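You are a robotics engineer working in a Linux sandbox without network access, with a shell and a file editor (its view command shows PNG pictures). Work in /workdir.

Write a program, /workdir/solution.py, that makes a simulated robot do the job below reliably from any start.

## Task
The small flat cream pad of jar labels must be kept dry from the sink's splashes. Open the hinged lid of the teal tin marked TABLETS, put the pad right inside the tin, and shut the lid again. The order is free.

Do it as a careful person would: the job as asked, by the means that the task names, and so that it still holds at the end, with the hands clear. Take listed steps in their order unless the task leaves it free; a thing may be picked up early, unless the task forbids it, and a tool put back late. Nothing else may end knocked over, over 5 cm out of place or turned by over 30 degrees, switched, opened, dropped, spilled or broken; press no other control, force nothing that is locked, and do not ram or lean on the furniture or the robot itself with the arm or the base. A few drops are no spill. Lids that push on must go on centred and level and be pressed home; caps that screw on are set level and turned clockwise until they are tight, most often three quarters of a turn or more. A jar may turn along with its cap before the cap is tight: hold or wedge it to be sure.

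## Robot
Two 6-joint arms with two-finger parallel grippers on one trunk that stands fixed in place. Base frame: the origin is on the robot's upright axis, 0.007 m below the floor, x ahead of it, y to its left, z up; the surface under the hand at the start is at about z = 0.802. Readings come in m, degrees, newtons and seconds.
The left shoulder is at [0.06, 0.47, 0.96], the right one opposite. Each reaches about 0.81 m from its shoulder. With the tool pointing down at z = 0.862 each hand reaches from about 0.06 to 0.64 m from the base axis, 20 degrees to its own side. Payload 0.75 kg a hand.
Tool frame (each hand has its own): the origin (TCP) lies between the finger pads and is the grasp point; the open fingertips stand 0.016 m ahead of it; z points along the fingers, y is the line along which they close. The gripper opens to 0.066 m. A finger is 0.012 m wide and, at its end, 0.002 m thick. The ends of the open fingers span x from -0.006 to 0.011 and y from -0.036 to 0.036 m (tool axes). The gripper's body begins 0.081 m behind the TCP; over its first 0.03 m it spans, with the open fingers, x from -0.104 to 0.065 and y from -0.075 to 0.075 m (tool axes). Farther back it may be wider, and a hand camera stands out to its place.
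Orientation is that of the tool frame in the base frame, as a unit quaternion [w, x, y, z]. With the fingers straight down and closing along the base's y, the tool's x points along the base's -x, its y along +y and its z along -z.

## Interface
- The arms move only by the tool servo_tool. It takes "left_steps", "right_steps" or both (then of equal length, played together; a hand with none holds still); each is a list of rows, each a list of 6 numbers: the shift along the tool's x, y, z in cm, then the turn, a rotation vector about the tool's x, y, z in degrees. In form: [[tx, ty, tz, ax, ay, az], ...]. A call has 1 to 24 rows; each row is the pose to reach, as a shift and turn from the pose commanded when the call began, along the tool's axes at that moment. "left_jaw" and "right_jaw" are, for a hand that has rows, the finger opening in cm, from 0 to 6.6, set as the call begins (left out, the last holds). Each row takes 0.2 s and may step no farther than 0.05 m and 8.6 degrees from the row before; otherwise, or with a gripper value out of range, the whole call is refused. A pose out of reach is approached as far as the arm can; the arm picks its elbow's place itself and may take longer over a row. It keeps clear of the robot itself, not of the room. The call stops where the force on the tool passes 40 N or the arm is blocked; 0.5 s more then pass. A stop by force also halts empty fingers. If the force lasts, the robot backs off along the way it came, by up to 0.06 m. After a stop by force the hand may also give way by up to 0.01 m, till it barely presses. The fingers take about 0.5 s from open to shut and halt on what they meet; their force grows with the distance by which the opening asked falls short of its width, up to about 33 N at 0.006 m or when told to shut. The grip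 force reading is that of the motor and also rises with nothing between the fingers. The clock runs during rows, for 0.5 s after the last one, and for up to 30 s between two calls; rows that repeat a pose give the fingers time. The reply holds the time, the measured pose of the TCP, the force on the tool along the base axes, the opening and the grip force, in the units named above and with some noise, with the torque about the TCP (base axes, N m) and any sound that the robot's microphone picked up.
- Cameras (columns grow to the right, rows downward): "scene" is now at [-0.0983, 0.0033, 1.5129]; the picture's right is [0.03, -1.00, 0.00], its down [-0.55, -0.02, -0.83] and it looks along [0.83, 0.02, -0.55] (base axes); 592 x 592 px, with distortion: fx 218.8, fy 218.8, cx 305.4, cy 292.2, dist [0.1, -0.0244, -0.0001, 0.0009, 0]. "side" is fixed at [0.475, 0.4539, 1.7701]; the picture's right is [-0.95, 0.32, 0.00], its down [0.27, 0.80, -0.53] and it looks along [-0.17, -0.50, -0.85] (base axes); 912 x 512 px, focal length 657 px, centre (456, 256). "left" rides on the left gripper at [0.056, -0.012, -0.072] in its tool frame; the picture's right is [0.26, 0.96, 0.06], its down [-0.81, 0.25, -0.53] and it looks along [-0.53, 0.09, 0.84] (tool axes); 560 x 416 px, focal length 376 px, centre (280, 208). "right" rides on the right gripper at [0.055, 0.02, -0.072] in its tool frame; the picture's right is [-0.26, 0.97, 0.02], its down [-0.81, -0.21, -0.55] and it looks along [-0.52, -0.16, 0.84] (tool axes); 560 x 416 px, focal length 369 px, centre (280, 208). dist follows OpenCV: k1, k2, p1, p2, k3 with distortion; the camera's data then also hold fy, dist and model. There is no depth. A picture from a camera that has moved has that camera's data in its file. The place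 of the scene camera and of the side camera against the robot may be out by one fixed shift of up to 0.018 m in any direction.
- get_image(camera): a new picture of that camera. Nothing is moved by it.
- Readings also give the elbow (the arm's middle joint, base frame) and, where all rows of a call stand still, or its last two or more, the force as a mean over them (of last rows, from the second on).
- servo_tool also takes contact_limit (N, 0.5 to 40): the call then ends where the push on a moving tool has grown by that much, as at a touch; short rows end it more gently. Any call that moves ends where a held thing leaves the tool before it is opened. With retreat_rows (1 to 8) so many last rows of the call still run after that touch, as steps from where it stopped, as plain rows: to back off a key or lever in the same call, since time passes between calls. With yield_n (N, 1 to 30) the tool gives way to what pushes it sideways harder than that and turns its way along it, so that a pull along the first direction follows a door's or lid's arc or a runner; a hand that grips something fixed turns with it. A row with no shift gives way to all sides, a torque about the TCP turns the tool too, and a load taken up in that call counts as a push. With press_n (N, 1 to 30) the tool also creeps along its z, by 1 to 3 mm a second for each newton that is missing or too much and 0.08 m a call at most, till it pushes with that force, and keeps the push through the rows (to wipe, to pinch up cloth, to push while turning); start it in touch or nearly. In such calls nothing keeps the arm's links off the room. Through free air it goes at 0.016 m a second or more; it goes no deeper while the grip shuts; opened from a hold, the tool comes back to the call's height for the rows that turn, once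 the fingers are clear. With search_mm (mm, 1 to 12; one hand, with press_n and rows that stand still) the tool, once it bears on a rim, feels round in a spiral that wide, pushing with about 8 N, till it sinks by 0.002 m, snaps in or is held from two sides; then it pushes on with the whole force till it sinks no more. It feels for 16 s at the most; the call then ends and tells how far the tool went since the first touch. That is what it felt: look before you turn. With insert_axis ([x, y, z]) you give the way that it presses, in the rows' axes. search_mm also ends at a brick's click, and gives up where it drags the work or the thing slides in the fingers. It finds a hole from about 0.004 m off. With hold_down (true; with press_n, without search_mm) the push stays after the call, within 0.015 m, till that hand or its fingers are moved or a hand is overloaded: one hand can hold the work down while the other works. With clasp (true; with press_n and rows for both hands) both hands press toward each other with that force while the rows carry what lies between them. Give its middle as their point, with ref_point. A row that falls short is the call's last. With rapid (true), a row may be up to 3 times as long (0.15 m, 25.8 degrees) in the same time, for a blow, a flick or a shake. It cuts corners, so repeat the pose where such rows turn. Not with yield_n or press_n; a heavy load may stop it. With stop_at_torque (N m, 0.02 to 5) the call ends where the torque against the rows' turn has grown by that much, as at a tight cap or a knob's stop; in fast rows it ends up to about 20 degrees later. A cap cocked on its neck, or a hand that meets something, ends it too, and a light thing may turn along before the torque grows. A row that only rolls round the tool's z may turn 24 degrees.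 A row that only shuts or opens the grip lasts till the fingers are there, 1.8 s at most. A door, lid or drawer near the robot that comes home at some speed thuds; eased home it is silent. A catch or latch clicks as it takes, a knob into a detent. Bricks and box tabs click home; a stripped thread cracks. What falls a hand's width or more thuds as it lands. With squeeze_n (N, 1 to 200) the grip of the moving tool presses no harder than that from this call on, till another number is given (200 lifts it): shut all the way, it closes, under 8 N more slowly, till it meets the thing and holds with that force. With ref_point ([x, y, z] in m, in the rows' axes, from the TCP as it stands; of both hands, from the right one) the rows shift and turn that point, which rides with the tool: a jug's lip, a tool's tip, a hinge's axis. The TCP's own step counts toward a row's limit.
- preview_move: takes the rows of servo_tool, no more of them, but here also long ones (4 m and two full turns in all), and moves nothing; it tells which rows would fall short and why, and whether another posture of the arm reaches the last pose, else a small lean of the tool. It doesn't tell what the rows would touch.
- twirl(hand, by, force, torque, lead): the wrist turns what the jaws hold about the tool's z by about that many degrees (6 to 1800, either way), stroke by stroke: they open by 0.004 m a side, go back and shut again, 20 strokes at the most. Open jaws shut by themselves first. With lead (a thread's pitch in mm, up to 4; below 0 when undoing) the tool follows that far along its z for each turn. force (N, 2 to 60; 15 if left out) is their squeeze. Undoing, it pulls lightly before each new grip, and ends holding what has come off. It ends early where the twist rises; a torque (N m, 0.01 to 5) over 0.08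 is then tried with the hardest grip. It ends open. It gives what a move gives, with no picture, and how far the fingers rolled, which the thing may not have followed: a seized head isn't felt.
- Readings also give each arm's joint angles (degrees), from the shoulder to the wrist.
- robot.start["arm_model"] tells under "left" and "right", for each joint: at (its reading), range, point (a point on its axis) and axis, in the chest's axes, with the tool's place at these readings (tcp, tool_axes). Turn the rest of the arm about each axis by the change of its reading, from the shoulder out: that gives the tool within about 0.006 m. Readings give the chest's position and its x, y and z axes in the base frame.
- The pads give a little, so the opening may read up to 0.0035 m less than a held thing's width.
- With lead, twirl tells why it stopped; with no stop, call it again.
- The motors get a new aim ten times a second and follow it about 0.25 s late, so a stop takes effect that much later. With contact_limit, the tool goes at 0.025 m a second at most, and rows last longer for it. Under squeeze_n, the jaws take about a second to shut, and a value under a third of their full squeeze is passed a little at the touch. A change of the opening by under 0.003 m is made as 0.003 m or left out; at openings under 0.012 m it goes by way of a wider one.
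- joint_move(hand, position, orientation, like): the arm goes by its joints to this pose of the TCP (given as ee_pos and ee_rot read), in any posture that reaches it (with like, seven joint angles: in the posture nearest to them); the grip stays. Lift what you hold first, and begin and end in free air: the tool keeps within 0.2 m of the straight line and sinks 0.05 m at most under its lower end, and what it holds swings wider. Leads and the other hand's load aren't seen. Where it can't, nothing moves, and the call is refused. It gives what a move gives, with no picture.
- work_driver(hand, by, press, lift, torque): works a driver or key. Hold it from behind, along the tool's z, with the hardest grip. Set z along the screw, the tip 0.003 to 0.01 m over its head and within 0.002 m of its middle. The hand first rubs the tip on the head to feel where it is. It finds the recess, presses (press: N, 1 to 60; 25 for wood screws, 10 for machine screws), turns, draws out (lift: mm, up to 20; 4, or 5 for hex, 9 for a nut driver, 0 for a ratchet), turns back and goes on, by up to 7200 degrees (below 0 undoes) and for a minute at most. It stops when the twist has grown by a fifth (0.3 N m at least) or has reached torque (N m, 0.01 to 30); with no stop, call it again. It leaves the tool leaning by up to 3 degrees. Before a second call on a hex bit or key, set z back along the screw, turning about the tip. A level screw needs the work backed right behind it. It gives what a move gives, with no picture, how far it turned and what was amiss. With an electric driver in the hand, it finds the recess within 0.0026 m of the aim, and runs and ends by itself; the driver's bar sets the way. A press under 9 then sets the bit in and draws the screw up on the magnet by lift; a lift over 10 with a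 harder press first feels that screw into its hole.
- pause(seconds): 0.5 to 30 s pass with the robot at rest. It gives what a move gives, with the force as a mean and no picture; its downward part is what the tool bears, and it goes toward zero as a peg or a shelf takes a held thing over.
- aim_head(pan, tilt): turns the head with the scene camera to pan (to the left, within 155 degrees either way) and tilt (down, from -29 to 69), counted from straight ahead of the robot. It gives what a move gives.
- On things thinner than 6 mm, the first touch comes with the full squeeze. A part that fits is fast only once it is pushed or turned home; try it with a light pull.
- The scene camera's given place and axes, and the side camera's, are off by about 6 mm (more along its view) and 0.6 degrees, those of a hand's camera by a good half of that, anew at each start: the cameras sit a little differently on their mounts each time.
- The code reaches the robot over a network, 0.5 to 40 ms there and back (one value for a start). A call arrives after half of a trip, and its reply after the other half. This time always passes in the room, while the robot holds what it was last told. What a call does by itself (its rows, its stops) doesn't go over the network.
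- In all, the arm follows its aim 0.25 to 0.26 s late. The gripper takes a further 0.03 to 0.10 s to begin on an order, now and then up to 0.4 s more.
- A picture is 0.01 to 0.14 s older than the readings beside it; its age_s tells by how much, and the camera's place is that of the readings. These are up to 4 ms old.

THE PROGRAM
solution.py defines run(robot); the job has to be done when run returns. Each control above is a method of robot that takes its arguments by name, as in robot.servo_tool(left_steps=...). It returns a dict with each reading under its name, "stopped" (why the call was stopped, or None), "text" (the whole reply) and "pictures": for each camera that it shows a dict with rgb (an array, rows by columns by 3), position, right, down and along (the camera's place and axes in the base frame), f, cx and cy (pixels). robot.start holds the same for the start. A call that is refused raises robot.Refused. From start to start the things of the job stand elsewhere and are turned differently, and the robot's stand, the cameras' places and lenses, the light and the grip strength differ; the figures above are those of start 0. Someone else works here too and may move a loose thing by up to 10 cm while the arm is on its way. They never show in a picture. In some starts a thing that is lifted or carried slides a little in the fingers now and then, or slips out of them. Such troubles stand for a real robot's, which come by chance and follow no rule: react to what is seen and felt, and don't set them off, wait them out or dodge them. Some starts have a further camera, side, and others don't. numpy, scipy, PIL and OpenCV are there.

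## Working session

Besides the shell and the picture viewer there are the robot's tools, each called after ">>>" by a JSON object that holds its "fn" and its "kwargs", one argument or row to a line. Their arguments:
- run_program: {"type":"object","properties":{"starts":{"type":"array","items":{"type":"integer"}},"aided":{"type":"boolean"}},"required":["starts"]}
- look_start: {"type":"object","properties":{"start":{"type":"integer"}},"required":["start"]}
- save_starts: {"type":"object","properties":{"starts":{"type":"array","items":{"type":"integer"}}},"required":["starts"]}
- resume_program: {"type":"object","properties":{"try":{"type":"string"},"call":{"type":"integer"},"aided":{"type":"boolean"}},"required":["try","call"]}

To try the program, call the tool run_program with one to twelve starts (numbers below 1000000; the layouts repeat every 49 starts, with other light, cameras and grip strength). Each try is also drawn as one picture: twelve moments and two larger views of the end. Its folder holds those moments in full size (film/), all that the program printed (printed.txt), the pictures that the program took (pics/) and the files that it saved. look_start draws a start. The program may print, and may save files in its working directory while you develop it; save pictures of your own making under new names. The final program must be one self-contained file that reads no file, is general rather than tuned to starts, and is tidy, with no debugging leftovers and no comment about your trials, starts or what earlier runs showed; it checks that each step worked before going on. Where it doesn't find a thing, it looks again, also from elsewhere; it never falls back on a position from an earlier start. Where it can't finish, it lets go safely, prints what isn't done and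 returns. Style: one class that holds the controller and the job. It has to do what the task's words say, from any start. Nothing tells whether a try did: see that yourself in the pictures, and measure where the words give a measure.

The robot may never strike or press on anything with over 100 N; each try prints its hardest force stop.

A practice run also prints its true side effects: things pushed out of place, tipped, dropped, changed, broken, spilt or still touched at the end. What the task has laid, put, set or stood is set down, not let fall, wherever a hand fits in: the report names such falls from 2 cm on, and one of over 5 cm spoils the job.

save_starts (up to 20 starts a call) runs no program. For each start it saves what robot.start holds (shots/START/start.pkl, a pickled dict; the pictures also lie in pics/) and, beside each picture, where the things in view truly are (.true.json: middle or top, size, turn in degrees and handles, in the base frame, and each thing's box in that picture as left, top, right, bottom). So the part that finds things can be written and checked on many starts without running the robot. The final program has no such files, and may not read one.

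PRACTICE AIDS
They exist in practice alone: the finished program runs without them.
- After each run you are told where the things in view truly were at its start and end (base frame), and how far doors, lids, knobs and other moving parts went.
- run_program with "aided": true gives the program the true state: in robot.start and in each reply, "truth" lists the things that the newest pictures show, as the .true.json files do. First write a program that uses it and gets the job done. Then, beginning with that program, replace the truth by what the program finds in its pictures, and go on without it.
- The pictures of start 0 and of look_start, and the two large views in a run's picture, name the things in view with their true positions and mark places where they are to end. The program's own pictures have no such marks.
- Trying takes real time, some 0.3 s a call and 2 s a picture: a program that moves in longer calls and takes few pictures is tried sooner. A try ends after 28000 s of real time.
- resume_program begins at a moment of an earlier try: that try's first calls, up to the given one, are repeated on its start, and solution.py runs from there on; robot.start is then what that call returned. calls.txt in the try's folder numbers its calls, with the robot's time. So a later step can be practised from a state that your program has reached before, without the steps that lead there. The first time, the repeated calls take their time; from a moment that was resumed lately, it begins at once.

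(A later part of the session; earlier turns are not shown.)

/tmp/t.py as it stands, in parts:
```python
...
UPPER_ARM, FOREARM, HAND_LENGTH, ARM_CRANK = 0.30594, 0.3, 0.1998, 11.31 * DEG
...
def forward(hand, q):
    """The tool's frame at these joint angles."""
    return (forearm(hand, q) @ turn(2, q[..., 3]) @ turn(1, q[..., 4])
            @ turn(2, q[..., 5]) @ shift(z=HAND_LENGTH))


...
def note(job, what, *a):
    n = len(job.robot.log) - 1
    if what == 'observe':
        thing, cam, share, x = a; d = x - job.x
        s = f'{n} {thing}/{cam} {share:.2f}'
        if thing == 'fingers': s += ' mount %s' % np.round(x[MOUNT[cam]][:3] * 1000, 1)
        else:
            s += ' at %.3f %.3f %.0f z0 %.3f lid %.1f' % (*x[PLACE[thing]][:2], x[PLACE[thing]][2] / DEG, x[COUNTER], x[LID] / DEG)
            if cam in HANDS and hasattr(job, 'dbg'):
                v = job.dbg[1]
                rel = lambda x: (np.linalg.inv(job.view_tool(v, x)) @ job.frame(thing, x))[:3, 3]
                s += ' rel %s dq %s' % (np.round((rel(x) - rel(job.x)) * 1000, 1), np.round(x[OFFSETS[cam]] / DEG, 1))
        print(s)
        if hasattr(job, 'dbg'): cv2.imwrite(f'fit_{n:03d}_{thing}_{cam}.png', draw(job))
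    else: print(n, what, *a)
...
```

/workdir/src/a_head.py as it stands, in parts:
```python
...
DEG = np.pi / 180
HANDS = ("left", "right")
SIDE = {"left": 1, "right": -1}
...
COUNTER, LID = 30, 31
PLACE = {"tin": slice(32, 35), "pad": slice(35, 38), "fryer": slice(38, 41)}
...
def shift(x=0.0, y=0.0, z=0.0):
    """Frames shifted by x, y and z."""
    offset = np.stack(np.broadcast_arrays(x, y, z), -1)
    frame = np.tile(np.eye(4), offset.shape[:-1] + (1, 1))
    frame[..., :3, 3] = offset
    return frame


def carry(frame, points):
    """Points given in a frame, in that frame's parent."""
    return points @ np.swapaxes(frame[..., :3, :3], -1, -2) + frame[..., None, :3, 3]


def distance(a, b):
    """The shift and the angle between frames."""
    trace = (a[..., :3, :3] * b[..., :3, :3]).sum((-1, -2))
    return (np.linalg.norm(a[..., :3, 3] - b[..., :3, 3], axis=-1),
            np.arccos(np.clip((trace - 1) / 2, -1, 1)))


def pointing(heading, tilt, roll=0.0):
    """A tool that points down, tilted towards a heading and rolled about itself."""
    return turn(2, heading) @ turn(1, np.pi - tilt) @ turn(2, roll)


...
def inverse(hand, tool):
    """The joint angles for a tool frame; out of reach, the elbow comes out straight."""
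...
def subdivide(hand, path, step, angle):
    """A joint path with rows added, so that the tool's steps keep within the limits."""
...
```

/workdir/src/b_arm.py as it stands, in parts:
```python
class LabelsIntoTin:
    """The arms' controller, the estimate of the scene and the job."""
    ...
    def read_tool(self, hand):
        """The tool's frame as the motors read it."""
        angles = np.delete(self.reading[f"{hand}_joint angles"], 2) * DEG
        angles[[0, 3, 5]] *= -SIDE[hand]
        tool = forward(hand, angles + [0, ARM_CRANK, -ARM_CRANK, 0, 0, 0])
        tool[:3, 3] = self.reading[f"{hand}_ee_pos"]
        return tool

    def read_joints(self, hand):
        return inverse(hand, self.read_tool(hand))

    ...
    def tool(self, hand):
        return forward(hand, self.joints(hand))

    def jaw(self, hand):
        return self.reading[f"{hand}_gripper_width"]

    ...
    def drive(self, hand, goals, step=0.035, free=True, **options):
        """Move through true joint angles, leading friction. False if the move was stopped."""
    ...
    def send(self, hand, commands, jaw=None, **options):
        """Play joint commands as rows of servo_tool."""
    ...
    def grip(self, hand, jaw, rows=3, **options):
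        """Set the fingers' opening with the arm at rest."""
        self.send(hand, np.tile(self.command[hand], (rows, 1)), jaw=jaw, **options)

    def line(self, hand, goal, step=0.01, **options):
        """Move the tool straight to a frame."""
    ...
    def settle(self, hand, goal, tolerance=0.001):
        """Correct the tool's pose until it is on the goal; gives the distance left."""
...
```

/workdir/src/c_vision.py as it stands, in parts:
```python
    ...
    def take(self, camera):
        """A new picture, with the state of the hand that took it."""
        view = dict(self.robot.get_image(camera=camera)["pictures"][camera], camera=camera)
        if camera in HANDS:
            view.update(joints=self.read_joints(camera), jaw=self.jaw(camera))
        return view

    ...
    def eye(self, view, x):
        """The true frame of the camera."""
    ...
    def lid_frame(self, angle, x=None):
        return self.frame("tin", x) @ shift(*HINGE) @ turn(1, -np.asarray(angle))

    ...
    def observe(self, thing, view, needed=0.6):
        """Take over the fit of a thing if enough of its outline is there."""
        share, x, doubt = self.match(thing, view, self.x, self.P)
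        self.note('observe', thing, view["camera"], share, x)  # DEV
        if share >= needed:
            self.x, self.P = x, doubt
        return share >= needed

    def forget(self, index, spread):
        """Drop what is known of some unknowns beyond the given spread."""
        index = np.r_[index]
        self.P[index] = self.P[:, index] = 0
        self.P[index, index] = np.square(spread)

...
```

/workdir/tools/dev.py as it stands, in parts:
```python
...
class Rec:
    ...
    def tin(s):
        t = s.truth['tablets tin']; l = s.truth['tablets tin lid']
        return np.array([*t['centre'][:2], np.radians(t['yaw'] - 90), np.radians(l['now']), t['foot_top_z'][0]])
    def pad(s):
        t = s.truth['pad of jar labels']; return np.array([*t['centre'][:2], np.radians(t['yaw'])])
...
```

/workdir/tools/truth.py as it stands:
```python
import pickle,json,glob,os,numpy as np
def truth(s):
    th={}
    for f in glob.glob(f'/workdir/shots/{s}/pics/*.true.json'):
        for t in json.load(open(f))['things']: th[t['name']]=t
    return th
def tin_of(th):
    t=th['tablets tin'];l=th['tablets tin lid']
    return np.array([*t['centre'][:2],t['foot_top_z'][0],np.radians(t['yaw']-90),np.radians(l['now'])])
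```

```bash
cd /workdir; sed -i "s/if cam in HANDS and hasattr(job, 'dbg'):/if cam in HANDS and share > 0:/; s/if hasattr(job, 'dbg'): cv2.imwrite/if share > 0: cv2.imwrite/" tools/dev.py
cat src/a_head.py src/b_arm.py src/c_vision.py tools/dev.py tools/off1.py > /tmp/t.py; rm -f v/fit*; python3 /tmp/t.py '/workdir/runs/006_start[348]*' | grep -v 'pad/.* 0.[0-4]';  rm -f v/fit*; python3 /tmp/t.py '/workdir/runs/006_start10' >/dev/null; python3 tools/tile.py v/a.png 3 0.9 1 v/fit_0{06,11,16,24}_tin_left.png v/fit_0{31,33}_tin_right.png
```

```text
/workdir/runs/006_start3 [ 0.468 -0.055  0.909] [-109.     9.2]
0 fingers/left 0.63 mount [ 0.7  2.1 -2.1]
0 fingers/right 0.85 mount [1.1 0.7 3.4]
4 tin/scene 0.99 at 0.478 -0.062 -109 z0 0.908 lid 7.5
6 tin/left 0.00 at 0.475 -0.058 -108 z0 0.908 lid 7.4
9 tin/left 0.00 at 0.472 -0.055 -108 z0 0.909 lid 7.2
11 tin/left 0.25 at 0.472 -0.053 -108 z0 0.911 lid 7.1 rel [-0.4 -3.6 -2.4] dq [-0.3  1.2 -1.   3.5  0.7  2.8]
13 tin/left 0.96 at 0.471 -0.052 -108 z0 0.910 lid 7.6 rel [-1.1  1.2 -1.6] dq [-0.5  1.  -0.8  3.2  0.9  3.4]
16 tin/left 0.68 at 0.470 -0.051 -109 z0 0.910 lid 8.2 rel [ 1.6 -2.2 -0.1] dq [-0.4  1.  -0.9  3.   1.4  4. ]
19 tin/left 0.67 at 0.470 -0.051 -109 z0 0.910 lid 8.3 rel [ 0.9 -0.4  2. ] dq [-0.4  0.6 -0.5  2.9  1.2  4. ]
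22 tin/left 0.91 at 0.471 -0.051 -109 z0 0.910 lid 8.3 rel [ 1.7 -2.2 -1.7] dq [-0.5  0.9 -0.5  2.9  1.2  4.2]
26 tin/left 0.75 at 0.471 -0.054 -108 z0 0.909 lid 8.5 rel [-1.2 -2.3 -0. ] dq [-0.2  0.9 -0.3  2.1  0.2  4. ]
29 tin/right 0.65 at 0.469 -0.054 -109 z0 0.909 lid 8.6 rel [-1.2  8.6 -6.9] dq [-0.5  0.5  0.2 -1.1 -0.2 -1.3]
31 tin/right 0.88 at 0.469 -0.055 -109 z0 0.909 lid 8.6 rel [-1.6  2.3 -0. ] dq [-0.1  0.6  0.1 -1.3  0.3 -1. ]
34 tin/right 0.59 at 0.469 -0.055 -109 z0 0.909 lid 8.6 rel [ 2.3 -2.6  0.6] dq [-0.1  0.5  0.1 -0.9  0.2 -1.3]
37 tin/right 0.94 at 0.469 -0.055 -109 z0 0.909 lid 8.7 rel [ 1.8 -2.3  1.1] dq [-0.3  0.8 -0.4 -1.2  0.9 -1.1]
39 tin/right 0.76 at 0.469 -0.055 -109 z0 0.909 lid 8.7 rel [ 0.6 -1.5  1.1] dq [-0.3  0.7 -0.5 -1.1  0.8 -1.4]
time 0.10531115531921387
/workdir/runs/006_start40 [ 0.518 -0.073  0.906] [-175.    11.9]
0 fingers/left 0.69 mount [ 2.9  1.4 -0.2]
0 fingers/right 0.83 mount [ 2.4 -0.1  2.8]
4 tin/scene 0.71 at 0.523 -0.078 -175 z0 0.910 lid 6.9
6 tin/left 0.77 at 0.522 -0.077 -174 z0 0.909 lid 6.7 rel [-5.7 -0.  -1.2] dq [-0.1  0.1  0.  -0.1  0.4  0.7]
8 tin/left 0.00 at 0.522 -0.076 -175 z0 0.907 lid 7.3
10 tin/left 0.00 at 0.520 -0.074 -175 z0 0.906 lid 7.5
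12 tin/left 0.94 at 0.519 -0.073 -175 z0 0.904 lid 11.7 rel [-1.5  3.  -0.1] dq [ 0.2  0.1 -0.2  0.2  0.3  2.8]
15 tin/left 0.89 at 0.520 -0.074 -175 z0 0.906 lid 11.7 rel [-2.   0.9 -1.5] dq [ 0.1  0.3 -0.4  0.5  0.4  2.8]
17 tin/left 0.74 at 0.519 -0.074 -175 z0 0.906 lid 11.8 rel [-0.3  1.9 -0.8] dq [ 0.1  0.3 -0.2  0.4  0.4  2.7]
20 tin/left 0.74 at 0.519 -0.074 -175 z0 0.906 lid 11.8 rel [-1.  -0.9  0.1] dq [-0.   0.3 -0.3  0.3  0.4  2.8]
23 tin/left 0.64 at 0.519 -0.073 -175 z0 0.906 lid 11.7 rel [-1.6  0.6 -0.6] dq [-0.2  0.2 -0.2  0.6  0.7  2.7]
26 tin/right 0.96 at 0.518 -0.073 -175 z0 0.907 lid 11.7 rel [ 1.7 -0.4  1. ] dq [-0.5 -0.3  0.1  1.1 -0.   0.5]
28 tin/right 0.94 at 0.517 -0.073 -175 z0 0.907 lid 11.8 rel [-0.3  4.5 -0.2] dq [-0.8 -0.4  0.4  1.9  0.3 -0.3]
31 tin/right 0.68 at 0.517 -0.073 -175 z0 0.907 lid 11.8 rel [ 6.  -3.6 -0.7] dq [-1.  -0.4  0.8  2.8  0.  -1.1]
33 tin/right 0.70 at 0.517 -0.073 -175 z0 0.907 lid 11.8 rel [ 1.8 -0.3  0.2] dq [-1.1 -0.6  0.9  3.   0.1 -1.3]
37 tin/right 0.90 at 0.517 -0.073 -175 z0 0.906 lid 11.8 rel [-0.4 -0.6  1.2] dq [-1.  -0.7  0.9  3.   0.2 -1.3]
time 0.0668950080871582
/workdir/runs/006_start8 [ 0.516 -0.066  0.915] [-36.  -0.]
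0 fingers/left 0.99 mount [-3.9 -0.8 -2.9]
0 fingers/right 0.97 mount [-0.8  0.1  0.1]
4 tin/scene 0.99 at 0.520 -0.067 -35 z0 0.908 lid 0.3
6 tin/left 0.92 at 0.519 -0.067 -36 z0 0.908 lid 0.4 rel [-0.1 -7.7 -3.6] dq [ 0.2  0.  -0.   0.1  0.6 -1. ]
8 tin/left 1.00 at 0.519 -0.066 -36 z0 0.911 lid 0.6 rel [-1.1  0.1 -0.6] dq [ 0.1  0.6 -0.1  2.1  0.2 -1.8]
10 tin/left 0.96 at 0.519 -0.066 -36 z0 0.912 lid 0.4 rel [ 0.7  0.8 -1.6] dq [ 0.   0.7 -0.4  2.   0.5 -1.6]
12 tin/left 0.98 at 0.519 -0.065 -36 z0 0.913 lid 0.2 rel [-0.9 -1.2 -1.2] dq [ 0.1  0.7 -0.4  1.9  0.7 -1.4]
15 tin/left 0.99 at 0.518 -0.065 -36 z0 0.913 lid 0.1 rel [ 0.6 -3.4  0.4] dq [ 0.   0.8 -0.5  1.9  0.5 -1.7]
18 tin/left 0.98 at 0.518 -0.065 -36 z0 0.913 lid 0.1 rel [-0.6 -0.7 -0.2] dq [-0.   0.8 -0.4  2.1  0.6 -2. ]
20 tin/left 0.97 at 0.518 -0.065 -36 z0 0.912 lid 0.0 rel [0.9 0.3 0.4] dq [-0.1  0.9 -0.7  2.   0.7 -2.1]
22 tin/left 0.96 at 0.518 -0.065 -36 z0 0.912 lid -0.0 rel [-0.3 -0.8  0.3] dq [-0.1  0.9 -0.6  1.9  0.9 -1.9]
25 tin/right 0.95 at 0.517 -0.065 -36 z0 0.912 lid -0.0 rel [ 1.2  1.2 -4.2] dq [-0.4  0.1  0.1  0.1 -0.3 -0.7]
28 tin/right 0.90 at 0.516 -0.065 -36 z0 0.912 lid -0.1 rel [ 1.4 -0.8 -2. ] dq [-0.6  0.1  0.2  0.6 -0.4 -0.5]
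31 tin/right 0.99 at 0.516 -0.064 -36 z0 0.912 lid -0.1 rel [-1.1 -1.  -1.2] dq [-0.5  0.2  0.1  0.6 -0.6 -1. ]
33 tin/right 0.98 at 0.515 -0.065 -36 z0 0.913 lid -0.1 rel [ 1.6 -0.1  1.5] dq [-0.4  0.1  0.1  0.3 -0.2 -0.6]
35 tin/right 0.97 at 0.515 -0.065 -36 z0 0.913 lid -0.1 rel [-1.4  2.1 -0.5] dq [-0.3  0.1  0.1  0.4  0.1 -0.5]
time 0.10714268684387207
```

View /workdir/v/a.png

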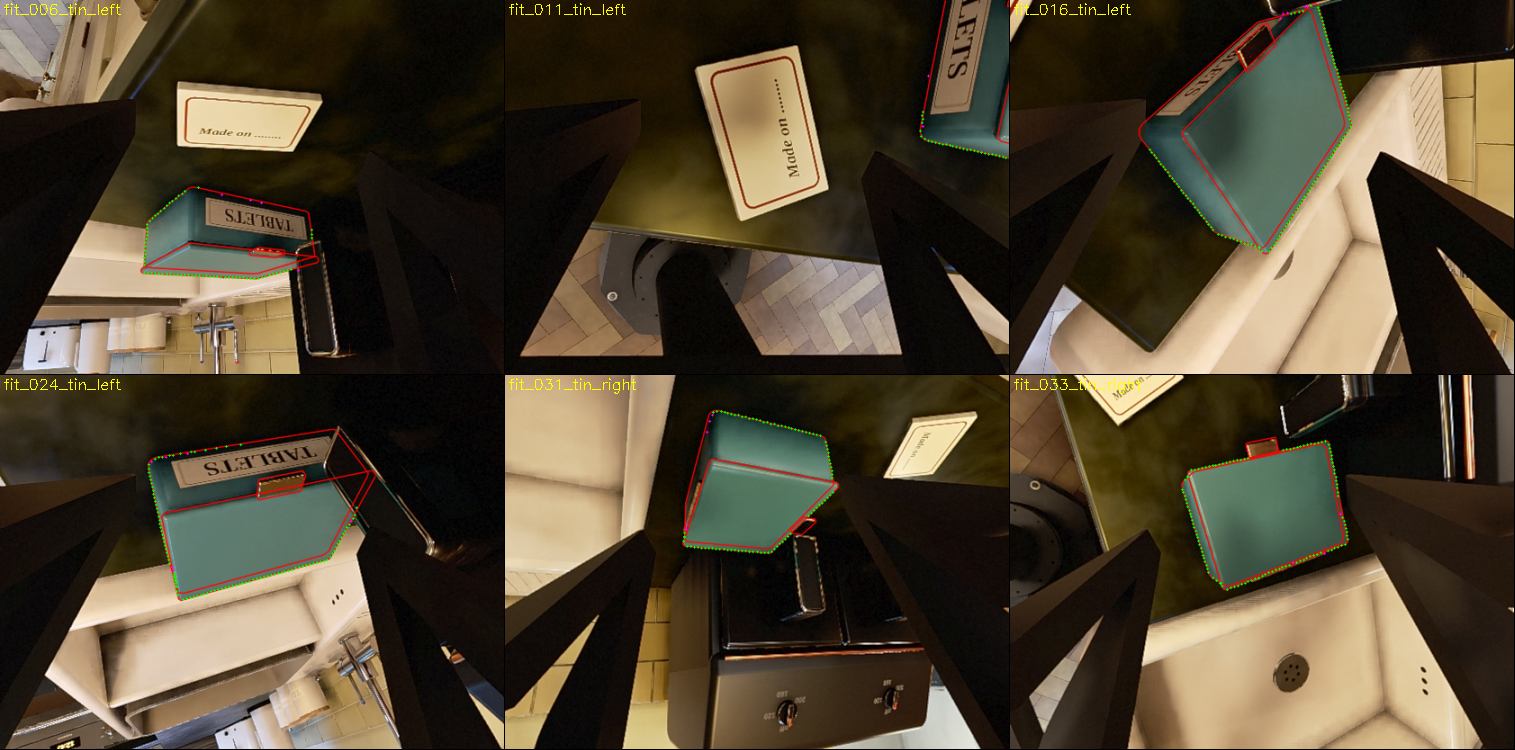

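```bash
cd /workdir; cat > tools/expbase.py <<'EOF'
def begin(robot):
    rec=Rec(robot); job=LabelsIntoTin(rec)
    for h in HANDS:
        job.observe('fingers',dict(robot.start['pictures'][h],camera=h,joints=job.read_joints(h),jaw=job.jaw(h)),.4)
    for h in HANDS:
        job.line(h,shift(.25,.45*SIDE[h],1.16)@pointing(0,0),.035)
    rec.aim_head(pan=5,tilt=45); v=job.take('scene')
    t=rec.tin(); job.x[PLACE['tin']]=t[:3]; job.x[LID]=t[3]; job.x[COUNTER]=t[4]; job.forget(np.r_[PLACE['tin'],LID,COUNTER],[.002,.002,.02,.02,.001])
    job.x[PLACE['pad']]=rec.pad(); job.forget(PLACE['pad'],[.002,.002,.02])
    print('truth',t[:2],t[2:4]/DEG,t[4])
    return rec,job
def show(rec,job,h,tag):
    job.take('scene'); t=rec.truth['tablets tin']; r=job.reading
    print(len(rec.log)-1,tag,'tin',t['centre'],t['yaw'],t.get('tilt'),'lid',rec.truth['tablets tin lid']['now'],'F',r[h+'_force'],r.get('sound') or '')
def jm(job,h,T): 
    q=inverse(h,T); print('q',np.round(q/DEG)); return job.drive(h,[q])
EOF
cat > /tmp/e.py <<'EOF'
def run(robot):
    rec,job=begin(robot)
    try:
        h='right'; head=job.x[PLACE['tin']][2]+np.pi+80*DEG
        R=pointing(head,50*DEG,-90*DEG)
        sg=-np.sign(R[2,1]); jaw=0.04
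        fp=np.array([.0034,sg*jaw/2,.007])
        def pose(a,drop=0,back=0,r=.126):
            c=carry(job.lid_frame(a),np.array([[r,.015,.001-drop]]))[0]
            return shift(*c)@R@shift(*-fp)@shift(z=-back)
        job.grip(h,jaw)
        jm(job,h,shift(z=.05)@pose(0,.004,.08)); job.line(h,pose(0,.004,.08)); print('settle',job.settle(h,pose(0,.004,.08)))
        job.observe('tin',job.take(h),.4)
        job.line(h,pose(0,.004,.03)); print('settle',job.settle(h,pose(0,.004,.03)))
        job.observe('tin',job.take(h),.4); print('settle',job.settle(h,pose(0,.004,.03)))
        job.line(h,pose(0,.004),.005); print('err',distance(job.tool(h),pose(0,.004))); job.take(h); show(rec,job,h,'under')
        for a in (3,8,15,25):
            job.drive(h,[inverse(h,pose(a*DEG))],.004,free=False); print('err',(job.tool(h)-pose(a*DEG))[:3,3]*1000); job.take(h); show(rec,job,h,a); print(job.reading['text'][-300:] if a==8 else '')
        job.line(h,pose(25*DEG,.008,.06)); job.take(h); show(rec,job,h,'off')
        print(rec.truth['tablets tin'],rec.truth['tablets tin lid'])
    finally: pickle.dump(rec.log,open('log.pkl','wb'))
EOF
cat src/a_head.py src/b_arm.py src/c_vision.py tools/dev.py tools/expbase.py /tmp/e.py > solution.py
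```

```text
(no output)
```

>>> {"fn": "run_program", "kwargs": {
  "starts": [37],
  "aided": true
}}

```text
start 37: the program ran to its end; ended at 31 s after 35 calls; force stops 0; side effects: none; picture: runs/008_start37/film.png
truly, at the start (base frame, m): tablets tin lid middle [0.393, -0.035, 0.97], turned to -0.0 degrees (shut 0.0, open 100.0); pad of jar labels middle [0.374, 0.172, 0.92], turned 18.0 degrees; tablets tin middle [0.394, -0.035, 0.942], turned -88.0 degrees; left fryer dial middle [0.573, 0.226, 1.164], turned to 0.0 degrees (shut 0.0, open 240.0); left fryer drawer middle [0.615, 0.227, 0.994], slid to 0.0 (shut 0.0, open 0.2); washing-up bowl middle [0.515, -0.716, 0.881], turned -87.0 degrees
truly, at the end (base frame, m): tablets tin lid middle [0.388, -0.04, 0.97], turned to -0.0 degrees (shut 0.0, open 100.0); pad of jar labels middle [0.374, 0.172, 0.92], turned 18.0 degrees; tablets tin middle [0.389, -0.04, 0.942], turned -87.0 degrees; right fryer dial middle [0.579, 0.051, 1.164], turned to 0.0 degrees (shut 0.0, open 240.0); right fryer drawer middle [0.621, 0.052, 0.994], slid to 0.0 (shut 0.0, open 0.2); left fryer dial middle [0.573, 0.226, 1.164], turned to 0.0 degrees (shut 0.0, open 240.0); left fryer drawer middle [0.615, 0.227, 0.994], slid to 0.0 (shut 0.0, open 0.2)
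truly, parts that move: tablets tin lid turns from 0 (shut) to 100 (open) degrees: -0 at the start, -0 to 0.1 on the way, -0 at the end; left fryer dial turns from 0 (shut) to 240 (open) degrees: 0 at the start, 0 to 0 on the way, 0 at the end; left fryer drawer slides from 0 (shut) to 200 (open) mm: 0 at the start, 0 to 0 on the way, 0 at the end; right fryer dial turns from 0 (shut) to 240 (open) degrees: 0 at the start, 0 to 0 on the way, 0 at the end; right fryer drawer slides from 0 (shut) to 200 (open) mm: 0 at the start, 0 to 0 on the way, 0 at the end
0 fingers/left 0.79 mount [-1.4  1.  -2.2]
0 fingers/right 0.99 mount [-2.4  2.3  7.7]
truth [ 0.394 -0.035] [-178.   -0.] 0.917
q [  42.    4.   96.   42.   46. -150.]
settle 0.0019613350465517224
13 tin/right 1.00 at 0.394 -0.035 -178 z0 0.917 lid 0.2 rel [ 3.7 -6.4 -4.5] dq [ 0.3  0.5  0.4 -0.5  0.1 -0.6]
settle 0.0009179991479382161
16 tin/right 0.83 at 0.394 -0.035 -178 z0 0.917 lid 0.1 rel [-0.   1.4  0.9] dq [ 0.4  0.3  0.2 -0.9  0.1 -0.4]
settle 0.0006782651016558326
err (np.float64(0.000965716382756773), np.float64(0.0039989256305528135))
20 under tin [0.394, -0.035, 0.942] -88.0 0 lid -0.0 F [-7.3, -10.8, 0.2] 
err [-0.0801 -0.7061 -3.6524]
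23 3 tin [0.392, -0.036, 0.944] -87.0 2 lid 0.1 F [-0.3, 0.9, -11.7] 

err [ 0.6378 -0.8049 -4.2403]
26 8 tin [0.391, -0.037, 0.949] -88.0 7 lid 0.1 F [0.6, 0.8, -11.9] 
ght_joint angles: [47.9, 6.0, 0.0, 107.0, 51.6, 32.9, -158.7]
right_elbow: [0.1209, -0.403, 1.2518]
right joints allow a turn about the tool's z of: [330.0, -10.0]
chest position: [0.0001, 0.0, 0.9598]
chest axes: [[1.0, 0.0, -0.0001], [0.0, 1.0, 0.0], [0.0001, 0.0, 1.0]]
head pan, tilt: [5.0, 44.9]
err [-0.9207 -0.3538 -3.7641]
29 15 tin [0.388, -0.038, 0.956] -89.0 16 lid 0.1 F [-0.3, 1.6, -12.1] 

err [-1.8863  0.2845 -2.9656]
32 25 tin [0.39, -0.038, 0.964] -90.0 28 lid 0.0 F [-0.3, 0.5, -11.7] 

35 off tin [0.389, -0.04, 0.942] -87.0 0 lid -0.0 F [9.6, 10.9, 2.1] 
{'name': 'tablets tin', 'centre': [0.389, -0.04, 0.942], 'size': [0.15, 0.11, 0.05], 'yaw': -87.0, 'tilt': 0, 'foot_top_z': [0.917, 0.967]} {'name': 'tablets tin lid', 'centre': [0.388, -0.04, 0.97], 'handles': [[0.326, -0.043, 0.971]], 'moves': 'turns', 'axis': [-0.05, 1.0, 0.0], 'pivot': [0.446, -0.037, 0.968], 'now': -0.0, 'shut_open': [0.0, 100.0]}
```

```bash
cd /workdir; python3 - <<'EOF'
s=open('/tmp/e.py').read()
s=s.replace("def pose(a,drop=0,back=0,r=.126):","a0=job.x[LID]\n        def pose(a,drop=0,back=0,r=.126):\n            a=a+a0")
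s=s.replace("+np.pi+80*DEG","+np.pi+70*DEG").replace("(3,8,15,25)","(3,8,15,22)").replace("; print(job.reading['text'][-300:] if a==8 else '')","").replace("pose(25*DEG,.008,.06)","pose(22*DEG,.008,.06)").replace("        print(rec.truth['tablets tin'],rec.truth['tablets tin lid'])\n","")
open('/tmp/e.py','w').write(s)
EOF
cat src/a_head.py src/b_arm.py src/c_vision.py tools/dev.py tools/expbase.py /tmp/e.py > solution.py
```

```text
(no output)
```

>>> {"fn": "run_program", "kwargs": {
  "starts": [15,17,11],
  "aided": true
}}

```text
start 15: the program ran to its end; ended at 31 s after 31 calls; force stops 0; side effects: none; picture: runs/009_start15/film.png
truly, at the start (base frame, m): tablets tin lid middle [0.366, -0.022, 0.97], turned to 8.5 degrees (shut 0.0, open 100.0); pad of jar labels middle [0.368, 0.159, 0.91], turned 175.0 degrees; tablets tin middle [0.366, -0.022, 0.932], turned -82.0 degrees; dishwasher tablet middle [0.337, 0.021, 0.919], turned 13.0 degrees; right fryer dial middle [0.56, 0.047, 1.155], turned to 0.0 degrees (shut 0.0, open 240.0); dishwasher tablet middle [0.342, -0.026, 0.919], turned 12.0 degrees; left fryer dial middle [0.554, 0.222, 1.155], turned to 0.0 degrees (shut 0.0, open 240.0); dishwasher tablet middle [0.347, -0.071, 0.919], turned 9.0 degrees; dishwasher tablet middle [0.396, -0.067, 0.919], turned 8.0 degrees; right fryer drawer middle [0.602, 0.049, 0.984], slid to 0.0 (shut 0.0, open 0.2); left fryer drawer middle [0.596, 0.223, 0.984], slid to 0.0 (shut 0.0, open 0.2)
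truly, at the end (base frame, m): tablets tin lid middle [0.375, -0.02, 0.991], turned to 32.1 degrees (shut 0.0, open 100.0); pad of jar labels middle [0.368, 0.159, 0.91], turned 175.0 degrees; tablets tin middle [0.366, -0.022, 0.932], turned -82.0 degrees; dishwasher tablet middle [0.347, -0.071, 0.919], turned 9.0 degrees; dishwasher tablet middle [0.342, -0.026, 0.919], turned 12.0 degrees; dishwasher tablet middle [0.396, -0.067, 0.919], turned 8.0 degrees; dishwasher tablet middle [0.337, 0.021, 0.919], turned 13.0 degrees; dishwasher tablet middle [0.39, -0.018, 0.919], turned 13.0 degrees; dishwasher tablet middle [0.384, 0.03, 0.919], turned 8.0 degrees; right fryer dial middle [0.56, 0.047, 1.155], turned to 0.0 degrees (shut 0.0, open 240.0); right fryer drawer middle [0.602, 0.049, 0.984], slid to 0.0 (shut 0.0, open 0.2); left fryer dial middle [0.554, 0.222, 1.155], turned to 0.0 degrees (shut 0.0, open 240.0); left fryer drawer middle [0.596, 0.223, 0.984], slid to 0.0 (shut 0.0, open 0.2)
truly, parts that move: tablets tin lid turns from 0 (shut) to 100 (open) degrees: 8.5 at the start, 8.5 to 32.1 on the way, 32.1 at the end; right fryer dial turns from 0 (shut) to 240 (open) degrees: 0 at the start, 0 to 0 on the way, 0 at the end; left fryer dial turns from 0 (shut) to 240 (open) degrees: 0 at the start, 0 to 0 on the way, 0 at the end; right fryer drawer slides from 0 (shut) to 200 (open) mm: 0 at the start, 0 to 0 on the way, 0 at the end; left fryer drawer slides from 0 (shut) to 200 (open) mm: 0 at the start, 0 to 0 on the way, 0 at the end
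0 fingers/left 0.79 mount [ 0.  -2.3  3.1]
0 fingers/right 1.00 mount [-1.9  0.2 -4. ]
truth [ 0.366 -0.022] [-172.     8.5] 0.907
q [  49.   -0.   99.   35.   41. -137.]
settle 0.0006075002937499194
10 tin/right 0.73 at 0.366 -0.022 -172 z0 0.907 lid 8.9 rel [2.  1.7 0.6] dq [-0.2 -0.  -0.3  0.7  0.4  1.4]
settle 0.0007341991196930054
12 tin/right 0.91 at 0.366 -0.022 -173 z0 0.907 lid 9.8 rel [ 0.2  1.4 -0.1] dq [-0.2  0.  -0.5  0.5  0.5  1.4]
settle 0.0007528822200906024
err (np.float64(0.0017947545682562844), np.float64(0.00412042539424172))
16 under tin [0.366, -0.022, 0.932] -82.0 0 lid 8.5 F [-6.9, -11.6, 1.4] 
err [ 1.302   0.0962 -1.5669]
19 3 tin [0.366, -0.022, 0.932] -82.0 0 lid 10.6 F [-0.7, 2.0, -9.0] 
err [ 1.7214  0.3195 -1.322 ]
22 8 tin [0.366, -0.022, 0.932] -82.0 0 lid 16.0 F [-0.4, 0.8, -9.7] 
err [ 1.3035 -0.3236 -1.3235]
25 15 tin [0.366, -0.022, 0.932] -82.0 0 lid 23.2 F [-1.0, 1.5, -9.8] 
err [ 0.6811  0.1142 -0.2641]
28 22 tin [0.366, -0.022, 0.932] -82.0 0 lid 31.3 F [-0.5, 1.1, -9.6] 
31 off tin [0.366, -0.022, 0.932] -82.0 0 lid 32.1 F [7.5, 10.2, -0.6]

start 17: the program ran to its end; ended at 33 s after 36 calls; force stops 0; side effects: none; picture: runs/009_start17/film.png
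truly, at the start (base frame, m): tablets tin lid middle [0.421, -0.017, 0.968], turned to 14.5 degrees (shut 0.0, open 100.0); pad of jar labels middle [0.421, 0.242, 0.903], turned 123.0 degrees; tablets tin middle [0.419, -0.018, 0.925], turned -79.0 degrees; left fryer dial middle [0.565, 0.203, 1.148], turned to 0.0 degrees (shut 0.0, open 240.0); right fryer dial middle [0.562, 0.028, 1.148], turned to 0.0 degrees (shut 0.0, open 240.0); dishwasher tablet middle [0.388, 0.024, 0.912], turned 15.0 degrees; dishwasher tablet middle [0.435, 0.034, 0.912], turned 10.0 degrees; dishwasher tablet middle [0.395, -0.023, 0.912], turned 15.0 degrees; left fryer drawer middle [0.607, 0.202, 0.977], slid to 0.0 (shut 0.0, open 0.2); dishwasher tablet middle [0.403, -0.068, 0.912], turned 12.0 degrees; right fryer drawer middle [0.604, 0.027, 0.977], slid to 0.0 (shut 0.0, open 0.2); air fryer middle [0.698, 0.113, 1.053], turned -91.0 degrees; tap spout middle [0.716, -0.59, 1.217], turned to 35.0 degrees (shut -40.0, open 40.0); washing-up bowl middle [0.473, -0.728, 0.864], turned -91.0 degrees
truly, at the end (base frame, m): tablets tin lid middle [0.432, -0.015, 0.989], turned to 37.7 degrees (shut 0.0, open 100.0); pad of jar labels middle [0.421, 0.242, 0.903], turned 123.0 degrees; tablets tin middle [0.419, -0.018, 0.925], turned -79.0 degrees; dishwasher tablet middle [0.403, -0.068, 0.912], turned 12.0 degrees; dishwasher tablet middle [0.395, -0.023, 0.912], turned 15.0 degrees; dishwasher tablet middle [0.451, -0.062, 0.912], turned 10.0 degrees; dishwasher tablet middle [0.443, -0.013, 0.912], turned 16.0 degrees; dishwasher tablet middle [0.388, 0.024, 0.912], turned 15.0 degrees; dishwasher tablet middle [0.435, 0.035, 0.912], turned 10.0 degrees; right fryer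 dial middle [0.562, 0.028, 1.148], turned to 0.0 degrees (shut 0.0, open 240.0); right fryer drawer middle [0.604, 0.027, 0.977], slid to 0.0 (shut 0.0, open 0.2); left fryer dial middle [0.565, 0.203, 1.148], turned to 0.0 degrees (shut 0.0, open 240.0); left fryer drawer middle [0.607, 0.202, 0.977], slid to 0.0 (shut 0.0, open 0.2); air fryer middle [0.698, 0.113, 1.053], turned -91.0 degrees
truly, parts that move: tablets tin lid turns from 0 (shut) to 100 (open) degrees: 14.5 at the start, 14.5 to 37.7 on the way, 37.7 at the end; left fryer dial turns from 0 (shut) to 240 (open) degrees: 0 at the start, 0 to 0 on the way, 0 at the end; right fryer dial turns from 0 (shut) to 240 (open) degrees: 0 at the start, 0 to 0 on the way, 0 at the end; left fryer drawer slides from 0 (shut) to 200 (open) mm: 0 at the start, 0 to 0 on the way, 0 at the end; right fryer drawer slides from 0 (shut) to 200 (open) mm: 0 at the start, 0 to 0 on the way, 0 at the end; tap spout turns from -40 (shut) to 40 (open) degrees: 35 at the start, 35 to 35 on the way, 35 at the end
0 fingers/left 0.68 mount [-2.8  3.6 -4.3]
0 fingers/right 1.00 mount [-0.7  0.7 -3.8]
truth [ 0.419 -0.018] [-169.    14.5] 0.9
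q [  40.    8.   88.   41.   50. -148.]
settle 0.0005416893773489034
10 tin/right 0.73 at 0.419 -0.018 -169 z0 0.900 lid 14.4 rel [ 5.9  1.6 -1. ] dq [-0.2  0.2 -0.4  1.   0.9  1.6]
settle 0.00040545616877620504
15 tin/right 0.98 at 0.419 -0.018 -170 z0 0.900 lid 14.8 rel [-4.3  0.   1.9] dq [-0.9  0.3 -0.7  1.4  1.8 -0.1]
settle 0.00021592951818224214
err (np.float64(0.002350612831871262), np.float64(0.011223647449479486))
21 under tin [0.419, -0.018, 0.925] -79.0 0 lid 14.5 F [-9.0, -11.3, -0.1] 
err [0.4466 1.2201 0.4004]
24 3 tin [0.419, -0.018, 0.925] -79.0 0 lid 18.2 F [-10.9, -9.8, -2.0] 
err [0.4661 0.8963 0.8072]
27 8 tin [0.419, -0.018, 0.925] -79.0 0 lid 23.6 F [-1.1, -0.3, -9.3] 
err [0.1322 0.6961 0.8441]
30 15 tin [0.419, -0.018, 0.925] -79.0 0 lid 31.0 F [-2.2, -0.7, -8.4] 
err [-0.9934  1.3189 -0.4121]
33 22 tin [0.419, -0.018, 0.925] -79.0 0 lid 37.7 F [-12.2, -11.8, -4.6] 
36 off tin [0.419, -0.018, 0.925] -79.0 0 lid 37.7 F [11.7, 11.8, 1.4]

start 11: the program ran to its end; ended at 31 s after 34 calls; force stops 0; side effects: none; picture: runs/009_start11/film.png
truly, at the start (base frame, m): tablets tin lid middle [0.446, -0.017, 0.954], turned to -0.0 degrees (shut 0.0, open 100.0); pad of jar labels middle [0.451, 0.171, 0.903], turned -103.0 degrees; tablets tin middle [0.447, -0.018, 0.925], turned -100.0 degrees; left fryer dial middle [0.574, 0.242, 1.148], turned to 0.0 degrees (shut 0.0, open 240.0); right fryer dial middle [0.573, 0.067, 1.148], turned to 0.0 degrees (shut 0.0, open 240.0); left fryer drawer middle [0.616, 0.242, 0.977], slid to 0.0 (shut 0.0, open 0.2); right fryer drawer middle [0.615, 0.067, 0.977], slid to -0.0 (shut 0.0, open 0.2); air fryer middle [0.709, 0.153, 1.053], turned -90.0 degrees; washing-up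 bowl middle [0.493, -0.69, 0.864], turned -90.0 degrees; tap spout middle [0.735, -0.549, 1.217], turned to 35.0 degrees (shut -40.0, open 40.0)
truly, at the end (base frame, m): tablets tin lid middle [0.447, -0.015, 0.954], turned to -0.0 degrees (shut 0.0, open 100.0); pad of jar labels middle [0.451, 0.171, 0.903], turned -103.0 degrees; tablets tin middle [0.448, -0.016, 0.925], turned -104.0 degrees; right fryer dial middle [0.573, 0.067, 1.148], turned to 0.0 degrees (shut 0.0, open 240.0); right fryer drawer middle [0.615, 0.067, 0.977], slid to 0.0 (shut 0.0, open 0.2); left fryer dial middle [0.574, 0.242, 1.148], turned to 0.0 degrees (shut 0.0, open 240.0); left fryer drawer middle [0.616, 0.242, 0.977], slid to 0.0 (shut 0.0, open 0.2); air fryer middle [0.709, 0.153, 1.053], turned -90.0 degrees
truly, parts that move: tablets tin lid turns from 0 (shut) to 100 (open) degrees: -0 at the start, -0 to -0 on the way, -0 at the end; left fryer dial turns from 0 (shut) to 240 (open) degrees: 0 at the start, 0 to 0 on the way, 0 at the end; right fryer dial turns from 0 (shut) to 240 (open) degrees: 0 at the start, 0 to 0 on the way, 0 at the end; left fryer drawer slides from 0 (shut) to 200 (open) mm: 0 at the start, 0 to 0 on the way, 0 at the end; right fryer drawer slides from 0 (shut) to 200 (open) mm: -0 at the start, -0 to -0 on the way, 0 at the end; tap spout turns from -40 (shut) to 40 (open) degrees: 35 at the start, 35 to 35 on the way, 35 at the end
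0 fingers/left 0.69 mount [ 0.4  3.6 -1.7]
0 fingers/right 0.99 mount [-0.9 -0.4 -7.9]
truth [ 0.447 -0.018] [-190.   -0.] 0.9
q [  52.    9.   93.   12.   28. -106.]
settle 0.0008350185291192509
10 tin/right 0.97 at 0.446 -0.018 -191 z0 0.900 lid -0.9 rel [ -5.  -12.1  -3.3] dq [-0.8  0.7 -0.1  0.8  1.1 -0.1]
settle 0.0008755427739354109
16 tin/right 0.94 at 0.446 -0.018 -191 z0 0.900 lid -0.9 rel [-0.4  0.4 -0.4] dq [-0.9  0.8 -0.2  1.   1.  -0.2]
settle 0.000268990507077189
err (np.float64(0.0026934900432444594), np.float64(0.0068920189453519146))
19 under tin [0.447, -0.018, 0.925] -100.0 0 lid -0.0 F [-9.4, -12.0, 1.6] 
err [-0.392  -0.7634 -4.9088]
22 3 tin [0.446, -0.017, 0.927] -101.0 1 lid 0.0 F [-0.6, -0.5, -13.2] 
err [ 0.1388 -1.3959 -5.5649]
25 8 tin [0.448, -0.016, 0.93] -103.0 5 lid 0.0 F [0.8, 1.0, -10.5] 
err [-0.882   1.0496  0.8552]
28 15 tin [0.448, -0.016, 0.925] -104.0 0 lid -0.0 F [-1.4, -0.3, -11.1] 
err [-1.7915  1.1794  1.0237]
31 22 tin [0.448, -0.016, 0.925] -104.0 0 lid -0.0 F [-1.0, -0.1, -10.4] 
34 off tin [0.448, -0.016, 0.925] -104.0 0 lid -0.0 F [9.6, 15.6, 0.6]
```

```bash
cd /workdir; cat > /tmp/k.py <<'EOF'
def jac(h,q):
    T=forward(h,q); J=[]
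    for j in range(6):
        U=forward(h,q+1e-6*np.eye(6)[j]); J.append(np.r_[(U-T)[:3,3],Rotation.from_matrix(U[:3,:3]@T[:3,:3].T).as_rotvec()]/1e-6)
    return np.array(J).T
for s in (14,27,34):
    d=f'/workdir/runs/007_start{s}'; rec=pickle.load(open(d+'/rec.pkl','rb')); L=pickle.load(open(d+'/log.pkl','rb'))
    for g in range(4):
        R=rec[14*g:14*g+14]; E=[];Tq=[]
        for h,qc,qm,F in R:
            r=[r for r in L if r.get(h+'_force')==F][0]
            o=np.array([0,ARM_CRANK,-ARM_CRANK,0,0,0]); q=qm+o
            Tq.append(jac(h,q).T@np.r_[F,r[h+'_torque']]); E.append(qm-qc)
        E=np.array(E);Tq=np.array(Tq)
        print(s,h,'kp',[round(np.polyfit(E[:,j],Tq[:,j],1)[0]) for j in range(6)],'tau min',Tq.min(0).round(2),'max',Tq.max(0).round(2))
EOF
cat src/a_head.py src/b_arm.py src/c_vision.py tools/dev.py /tmp/k.py > /tmp/t.py; python3 /tmp/t.py; python3 -c "
import pickle
L=pickle.load(open('/workdir/runs/008_start37/log.pkl','rb'))
print(L[21]['text']); print(L[21].keys())"
```

```text
14 left kp [46, 174, 295, 44, 34, 5] tau min [-0.47 -2.97 -3.34 -0.43 -2.15 -0.12] max [1.08 4.73 4.58 0.37 2.32 0.1 ]
14 left kp [84, 126, 190, 50, 21, 11] tau min [-0.37 -1.95 -2.31 -0.39 -1.24 -0.1 ] max [0.56 2.78 2.57 0.47 0.58 0.08]
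14 right kp [104, 219, 405, 13, -22, 10] tau min [-0.78 -3.65 -4.84 -0.32 -2.49 -0.13] max [0.87 4.81 5.3  0.19 2.47 0.12]
14 right kp [35, 178, 316, 49, -52, 8] tau min [-0.46 -2.37 -3.77 -0.46 -1.71 -0.07] max [0.34 3.13 3.18 0.45 0.09 0.09]
27 left kp [39, 183, 319, 35, -69, 12] tau min [-0.36 -2.59 -3.61 -0.43 -1.47 -0.13] max [0.6  4.76 4.39 0.31 2.12 0.1 ]
27 left kp [105, 161, 186, 42, 24, 4] tau min [-0.78 -1.89 -2.52 -0.54 -0.97 -0.09] max [0.39 2.75 2.61 0.4  0.07 0.1 ]
27 right kp [119, 189, 339, 30, -169, 11] tau min [-1.06 -3.66 -4.69 -0.26 -2.54 -0.12] max [0.86 4.61 5.29 0.31 2.33 0.12]
27 right kp [59, 161, 176, 49, 4, 9] tau min [-0.5  -2.38 -2.68 -0.52 -0.35 -0.08] max [0.49 2.84 2.66 0.49 0.35 0.08]
34 left kp [103, 185, 376, 49, -48, 6] tau min [-0.67 -3.61 -4.45 -0.46 -2.29 -0.14] max [0.71 5.49 5.24 0.41 2.66 0.12]
34 left kp [76, 164, 264, 78, 12, 8] tau min [-0.47 -2.18 -3.65 -0.41 -1.36 -0.08] max [0.57 2.85 2.94 0.53 0.32 0.08]
34 right kp [110, 192, 388, 13, -273, 8] tau min [-0.95 -3.28 -4.39 -0.18 -2.58 -0.12] max [1.05 4.65 4.74 0.26 2.16 0.12]
34 right kp [43, 161, 253, 56, -13, 0] tau min [-0.48 -1.95 -3.32 -0.48 -1.12 -0.08] max [0.55 2.71 2.76 0.44 0.01 0.08]
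time_s: 24.4
left_ee_pos: [0.2518, 0.4489, 1.158]
left_ee_rot: [-0.002, -0.001, 1.0, -0.001]
left_force: [11.6, -0.4, 8.0]
left_torque: [0.03, -0.41, 0.01]
left_gripper_width: 0.0659
left_grasp_force: 0.1
left_joint angles: [6.2, -27.8, 0.0, 97.4, 0.1, 110.7, 6.3]
left_elbow: [-0.0269, 0.4789, 1.2531]
right_ee_pos: [0.3271, -0.0457, 0.9974]
right_ee_rot: [-0.424, 0.902, -0.075, 0.028]
right_force: [-0.3, 0.9, -11.7]
right_torque: [0.15, -0.21, -0.29]
right_gripper_width: 0.0403
right_grasp_force: 0.8
right_joint angles: [48.1, 6.6, 0.0, 108.3, 54.0, 31.6, -161.5]
right_elbow: [0.1229, -0.4001, 1.251]
right joints allow a turn about the tool's z of: [330.0, -10.0]
chest position: [0.0001, 0.0, 0.9598]
chest axes: [[1.0, 0.0, 0.0], [0.0, 1.0, 0.0], [0.0, 0.0, 1.0]]
head pan, tilt: [5.0, 44.9]
dict_keys(['stopped', 'text', 'time_s', 'left_ee_pos', 'left_ee_rot', 'left_force', 'left_torque', 'left_gripper_width', 'left_grasp_force', 'left_joint angles', 'left_elbow', 'right_ee_pos', 'right_ee_rot', 'right_force', 'right_torque', 'right_gripper_width', 'right_grasp_force', 'right_joint angles', 'right_elbow', "right joints allow a turn about the tool's z of", 'chest position', 'chest axes', 'head pan, tilt', 'truth', 'pictures', '_call'])
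```

```bash
cd /workdir; cat > /tmp/k.py <<'EOF'
def jac(h,q):
    T=forward(h,q); J=[]
    for j in range(6):
        U=forward(h,q+1e-6*np.eye(6)[j]); J.append(np.r_[(U-T)[:3,3],Rotation.from_matrix(U[:3,:3]@T[:3,:3].T).as_rotvec()]/1e-6)
    return np.array(J).T
G=[]
for s in (14,27,34):
    d=f'/workdir/runs/007_start{s}'; rec=pickle.load(open(d+'/rec.pkl','rb'))
    for g in range(4): G.append(rec[14*g:14*g+14])
o=np.array([0,ARM_CRANK,-ARM_CRANK,0,0,0])
for name in ('pos','full',.01,.03,.1,.3):
    A=[];B=[]
    for R in G:
        a=[];b=[]
        for h,qc,qm,F in R:
            J=jac(h,qm+o)
            if name=='pos': M=np.linalg.pinv(J[:3].T)
            elif name=='full': M=np.linalg.inv(J.T)[:3]
            else: M=np.linalg.solve(J@J.T+name**2*np.eye(6),J)[:3]
            a.append(M*(qm-qc)); b.append(F)
        a=np.array(a);b=np.array(b); A.append((a-a.mean(0)).reshape(-1,6)); B.append((b-b.mean(0)).ravel())
    A=np.vstack(A);B=np.concatenate(B); k=np.linalg.lstsq(A,B,rcond=None)[0]
    print(name,k.round(0),'rms',np.std(A@k-B).round(2),np.std(B).round(2))
EOF
cat src/a_head.py src/b_arm.py src/c_vision.py tools/dev.py /tmp/k.py > /tmp/t.py; python3 /tmp/t.py
```

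```text
pos [ 77. 139. 423. 104. 281.   0.] rms 2.88 4.9
full [ 43.  91. 189. -64. -38.   7.] rms 3.38 4.9
0.01 [ 44.  92. 190. -64. -38.   7.] rms 3.38 4.9
0.03 [ 45.  94. 195. -65. -36.   7.] rms 3.37 4.9
0.1 [ 61. 118. 250. -76. -19.   5.] rms 3.28 4.9
0.3 [ 189.  250.  652. -172.   69.  -12.] rms 3.1 4.9
```

```bash
cd /workdir; cat >> tools/expbase.py <<'EOF'
def jac(h,q):
    T=forward(h,q); J=[]
    for j in range(6):
        U=forward(h,q+1e-6*np.eye(6)[j]); J.append(np.r_[(U-T)[:3,3],Rotation.from_matrix(U[:3,:3]@T[:3,:3].T).as_rotvec()]/1e-6)
    return np.array(J).T
EOF
cat > /tmp/e.py <<'EOF'
def run(robot):
    rec,job=begin(robot)
    try:
        h='left'
        tip=np.array([.0034,0,.016])
        def pose(z): return shift(.37,.29,job.x[COUNTER]+z)@pointing(-30*DEG,20*DEG,0)@shift(*-tip)
        job.grip(h,0)
        jm(job,h,pose(.08)); job.line(h,pose(.01)); job.settle(h,pose(.01)); job.line(h,pose(-.001),.003,free=False)
        c0=job.command[h].copy(); T0=forward(h,c0); q0=job.read_joints(h); p0=job.read_tool(h)[:3,3]
        def go(d):
            c=inverse(h,shift(*np.array(d)/1000)@T0)
            job.send(h,subdivide(h,[job.command[h],c,c],.005,.1)[1:]); r=job.reading
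            print(d,'F',r[h+'_force'],'T',r[h+'_torque'],'dp',((job.read_tool(h)[:3,3]-p0)*1000).round(1),'e',((c-c0-job.read_joints(h)+q0)/DEG).round(2))
        for d in ([0,0,0],[0,0,-5],[0,0,-10],[0,0,-15],[0,0,-20],[0,0,-25],[5,0,-25],[10,0,-25],[0,0,-25],[-10,0,-25],[0,0,-25],[0,5,-25],[0,10,-25],[0,20,-25],[0,0,-25],[0,-10,-25],[0,-20,-25],[0,0,-25],[0,0,-10],[0,0,0],[0,0,30]): go(d)
        print(q0/DEG)
    finally: pickle.dump(rec.log,open('log.pkl','wb'))
EOF
cat src/a_head.py src/b_arm.py src/c_vision.py tools/dev.py tools/expbase.py /tmp/e.py > solution.py
```

```text
(no output)
```

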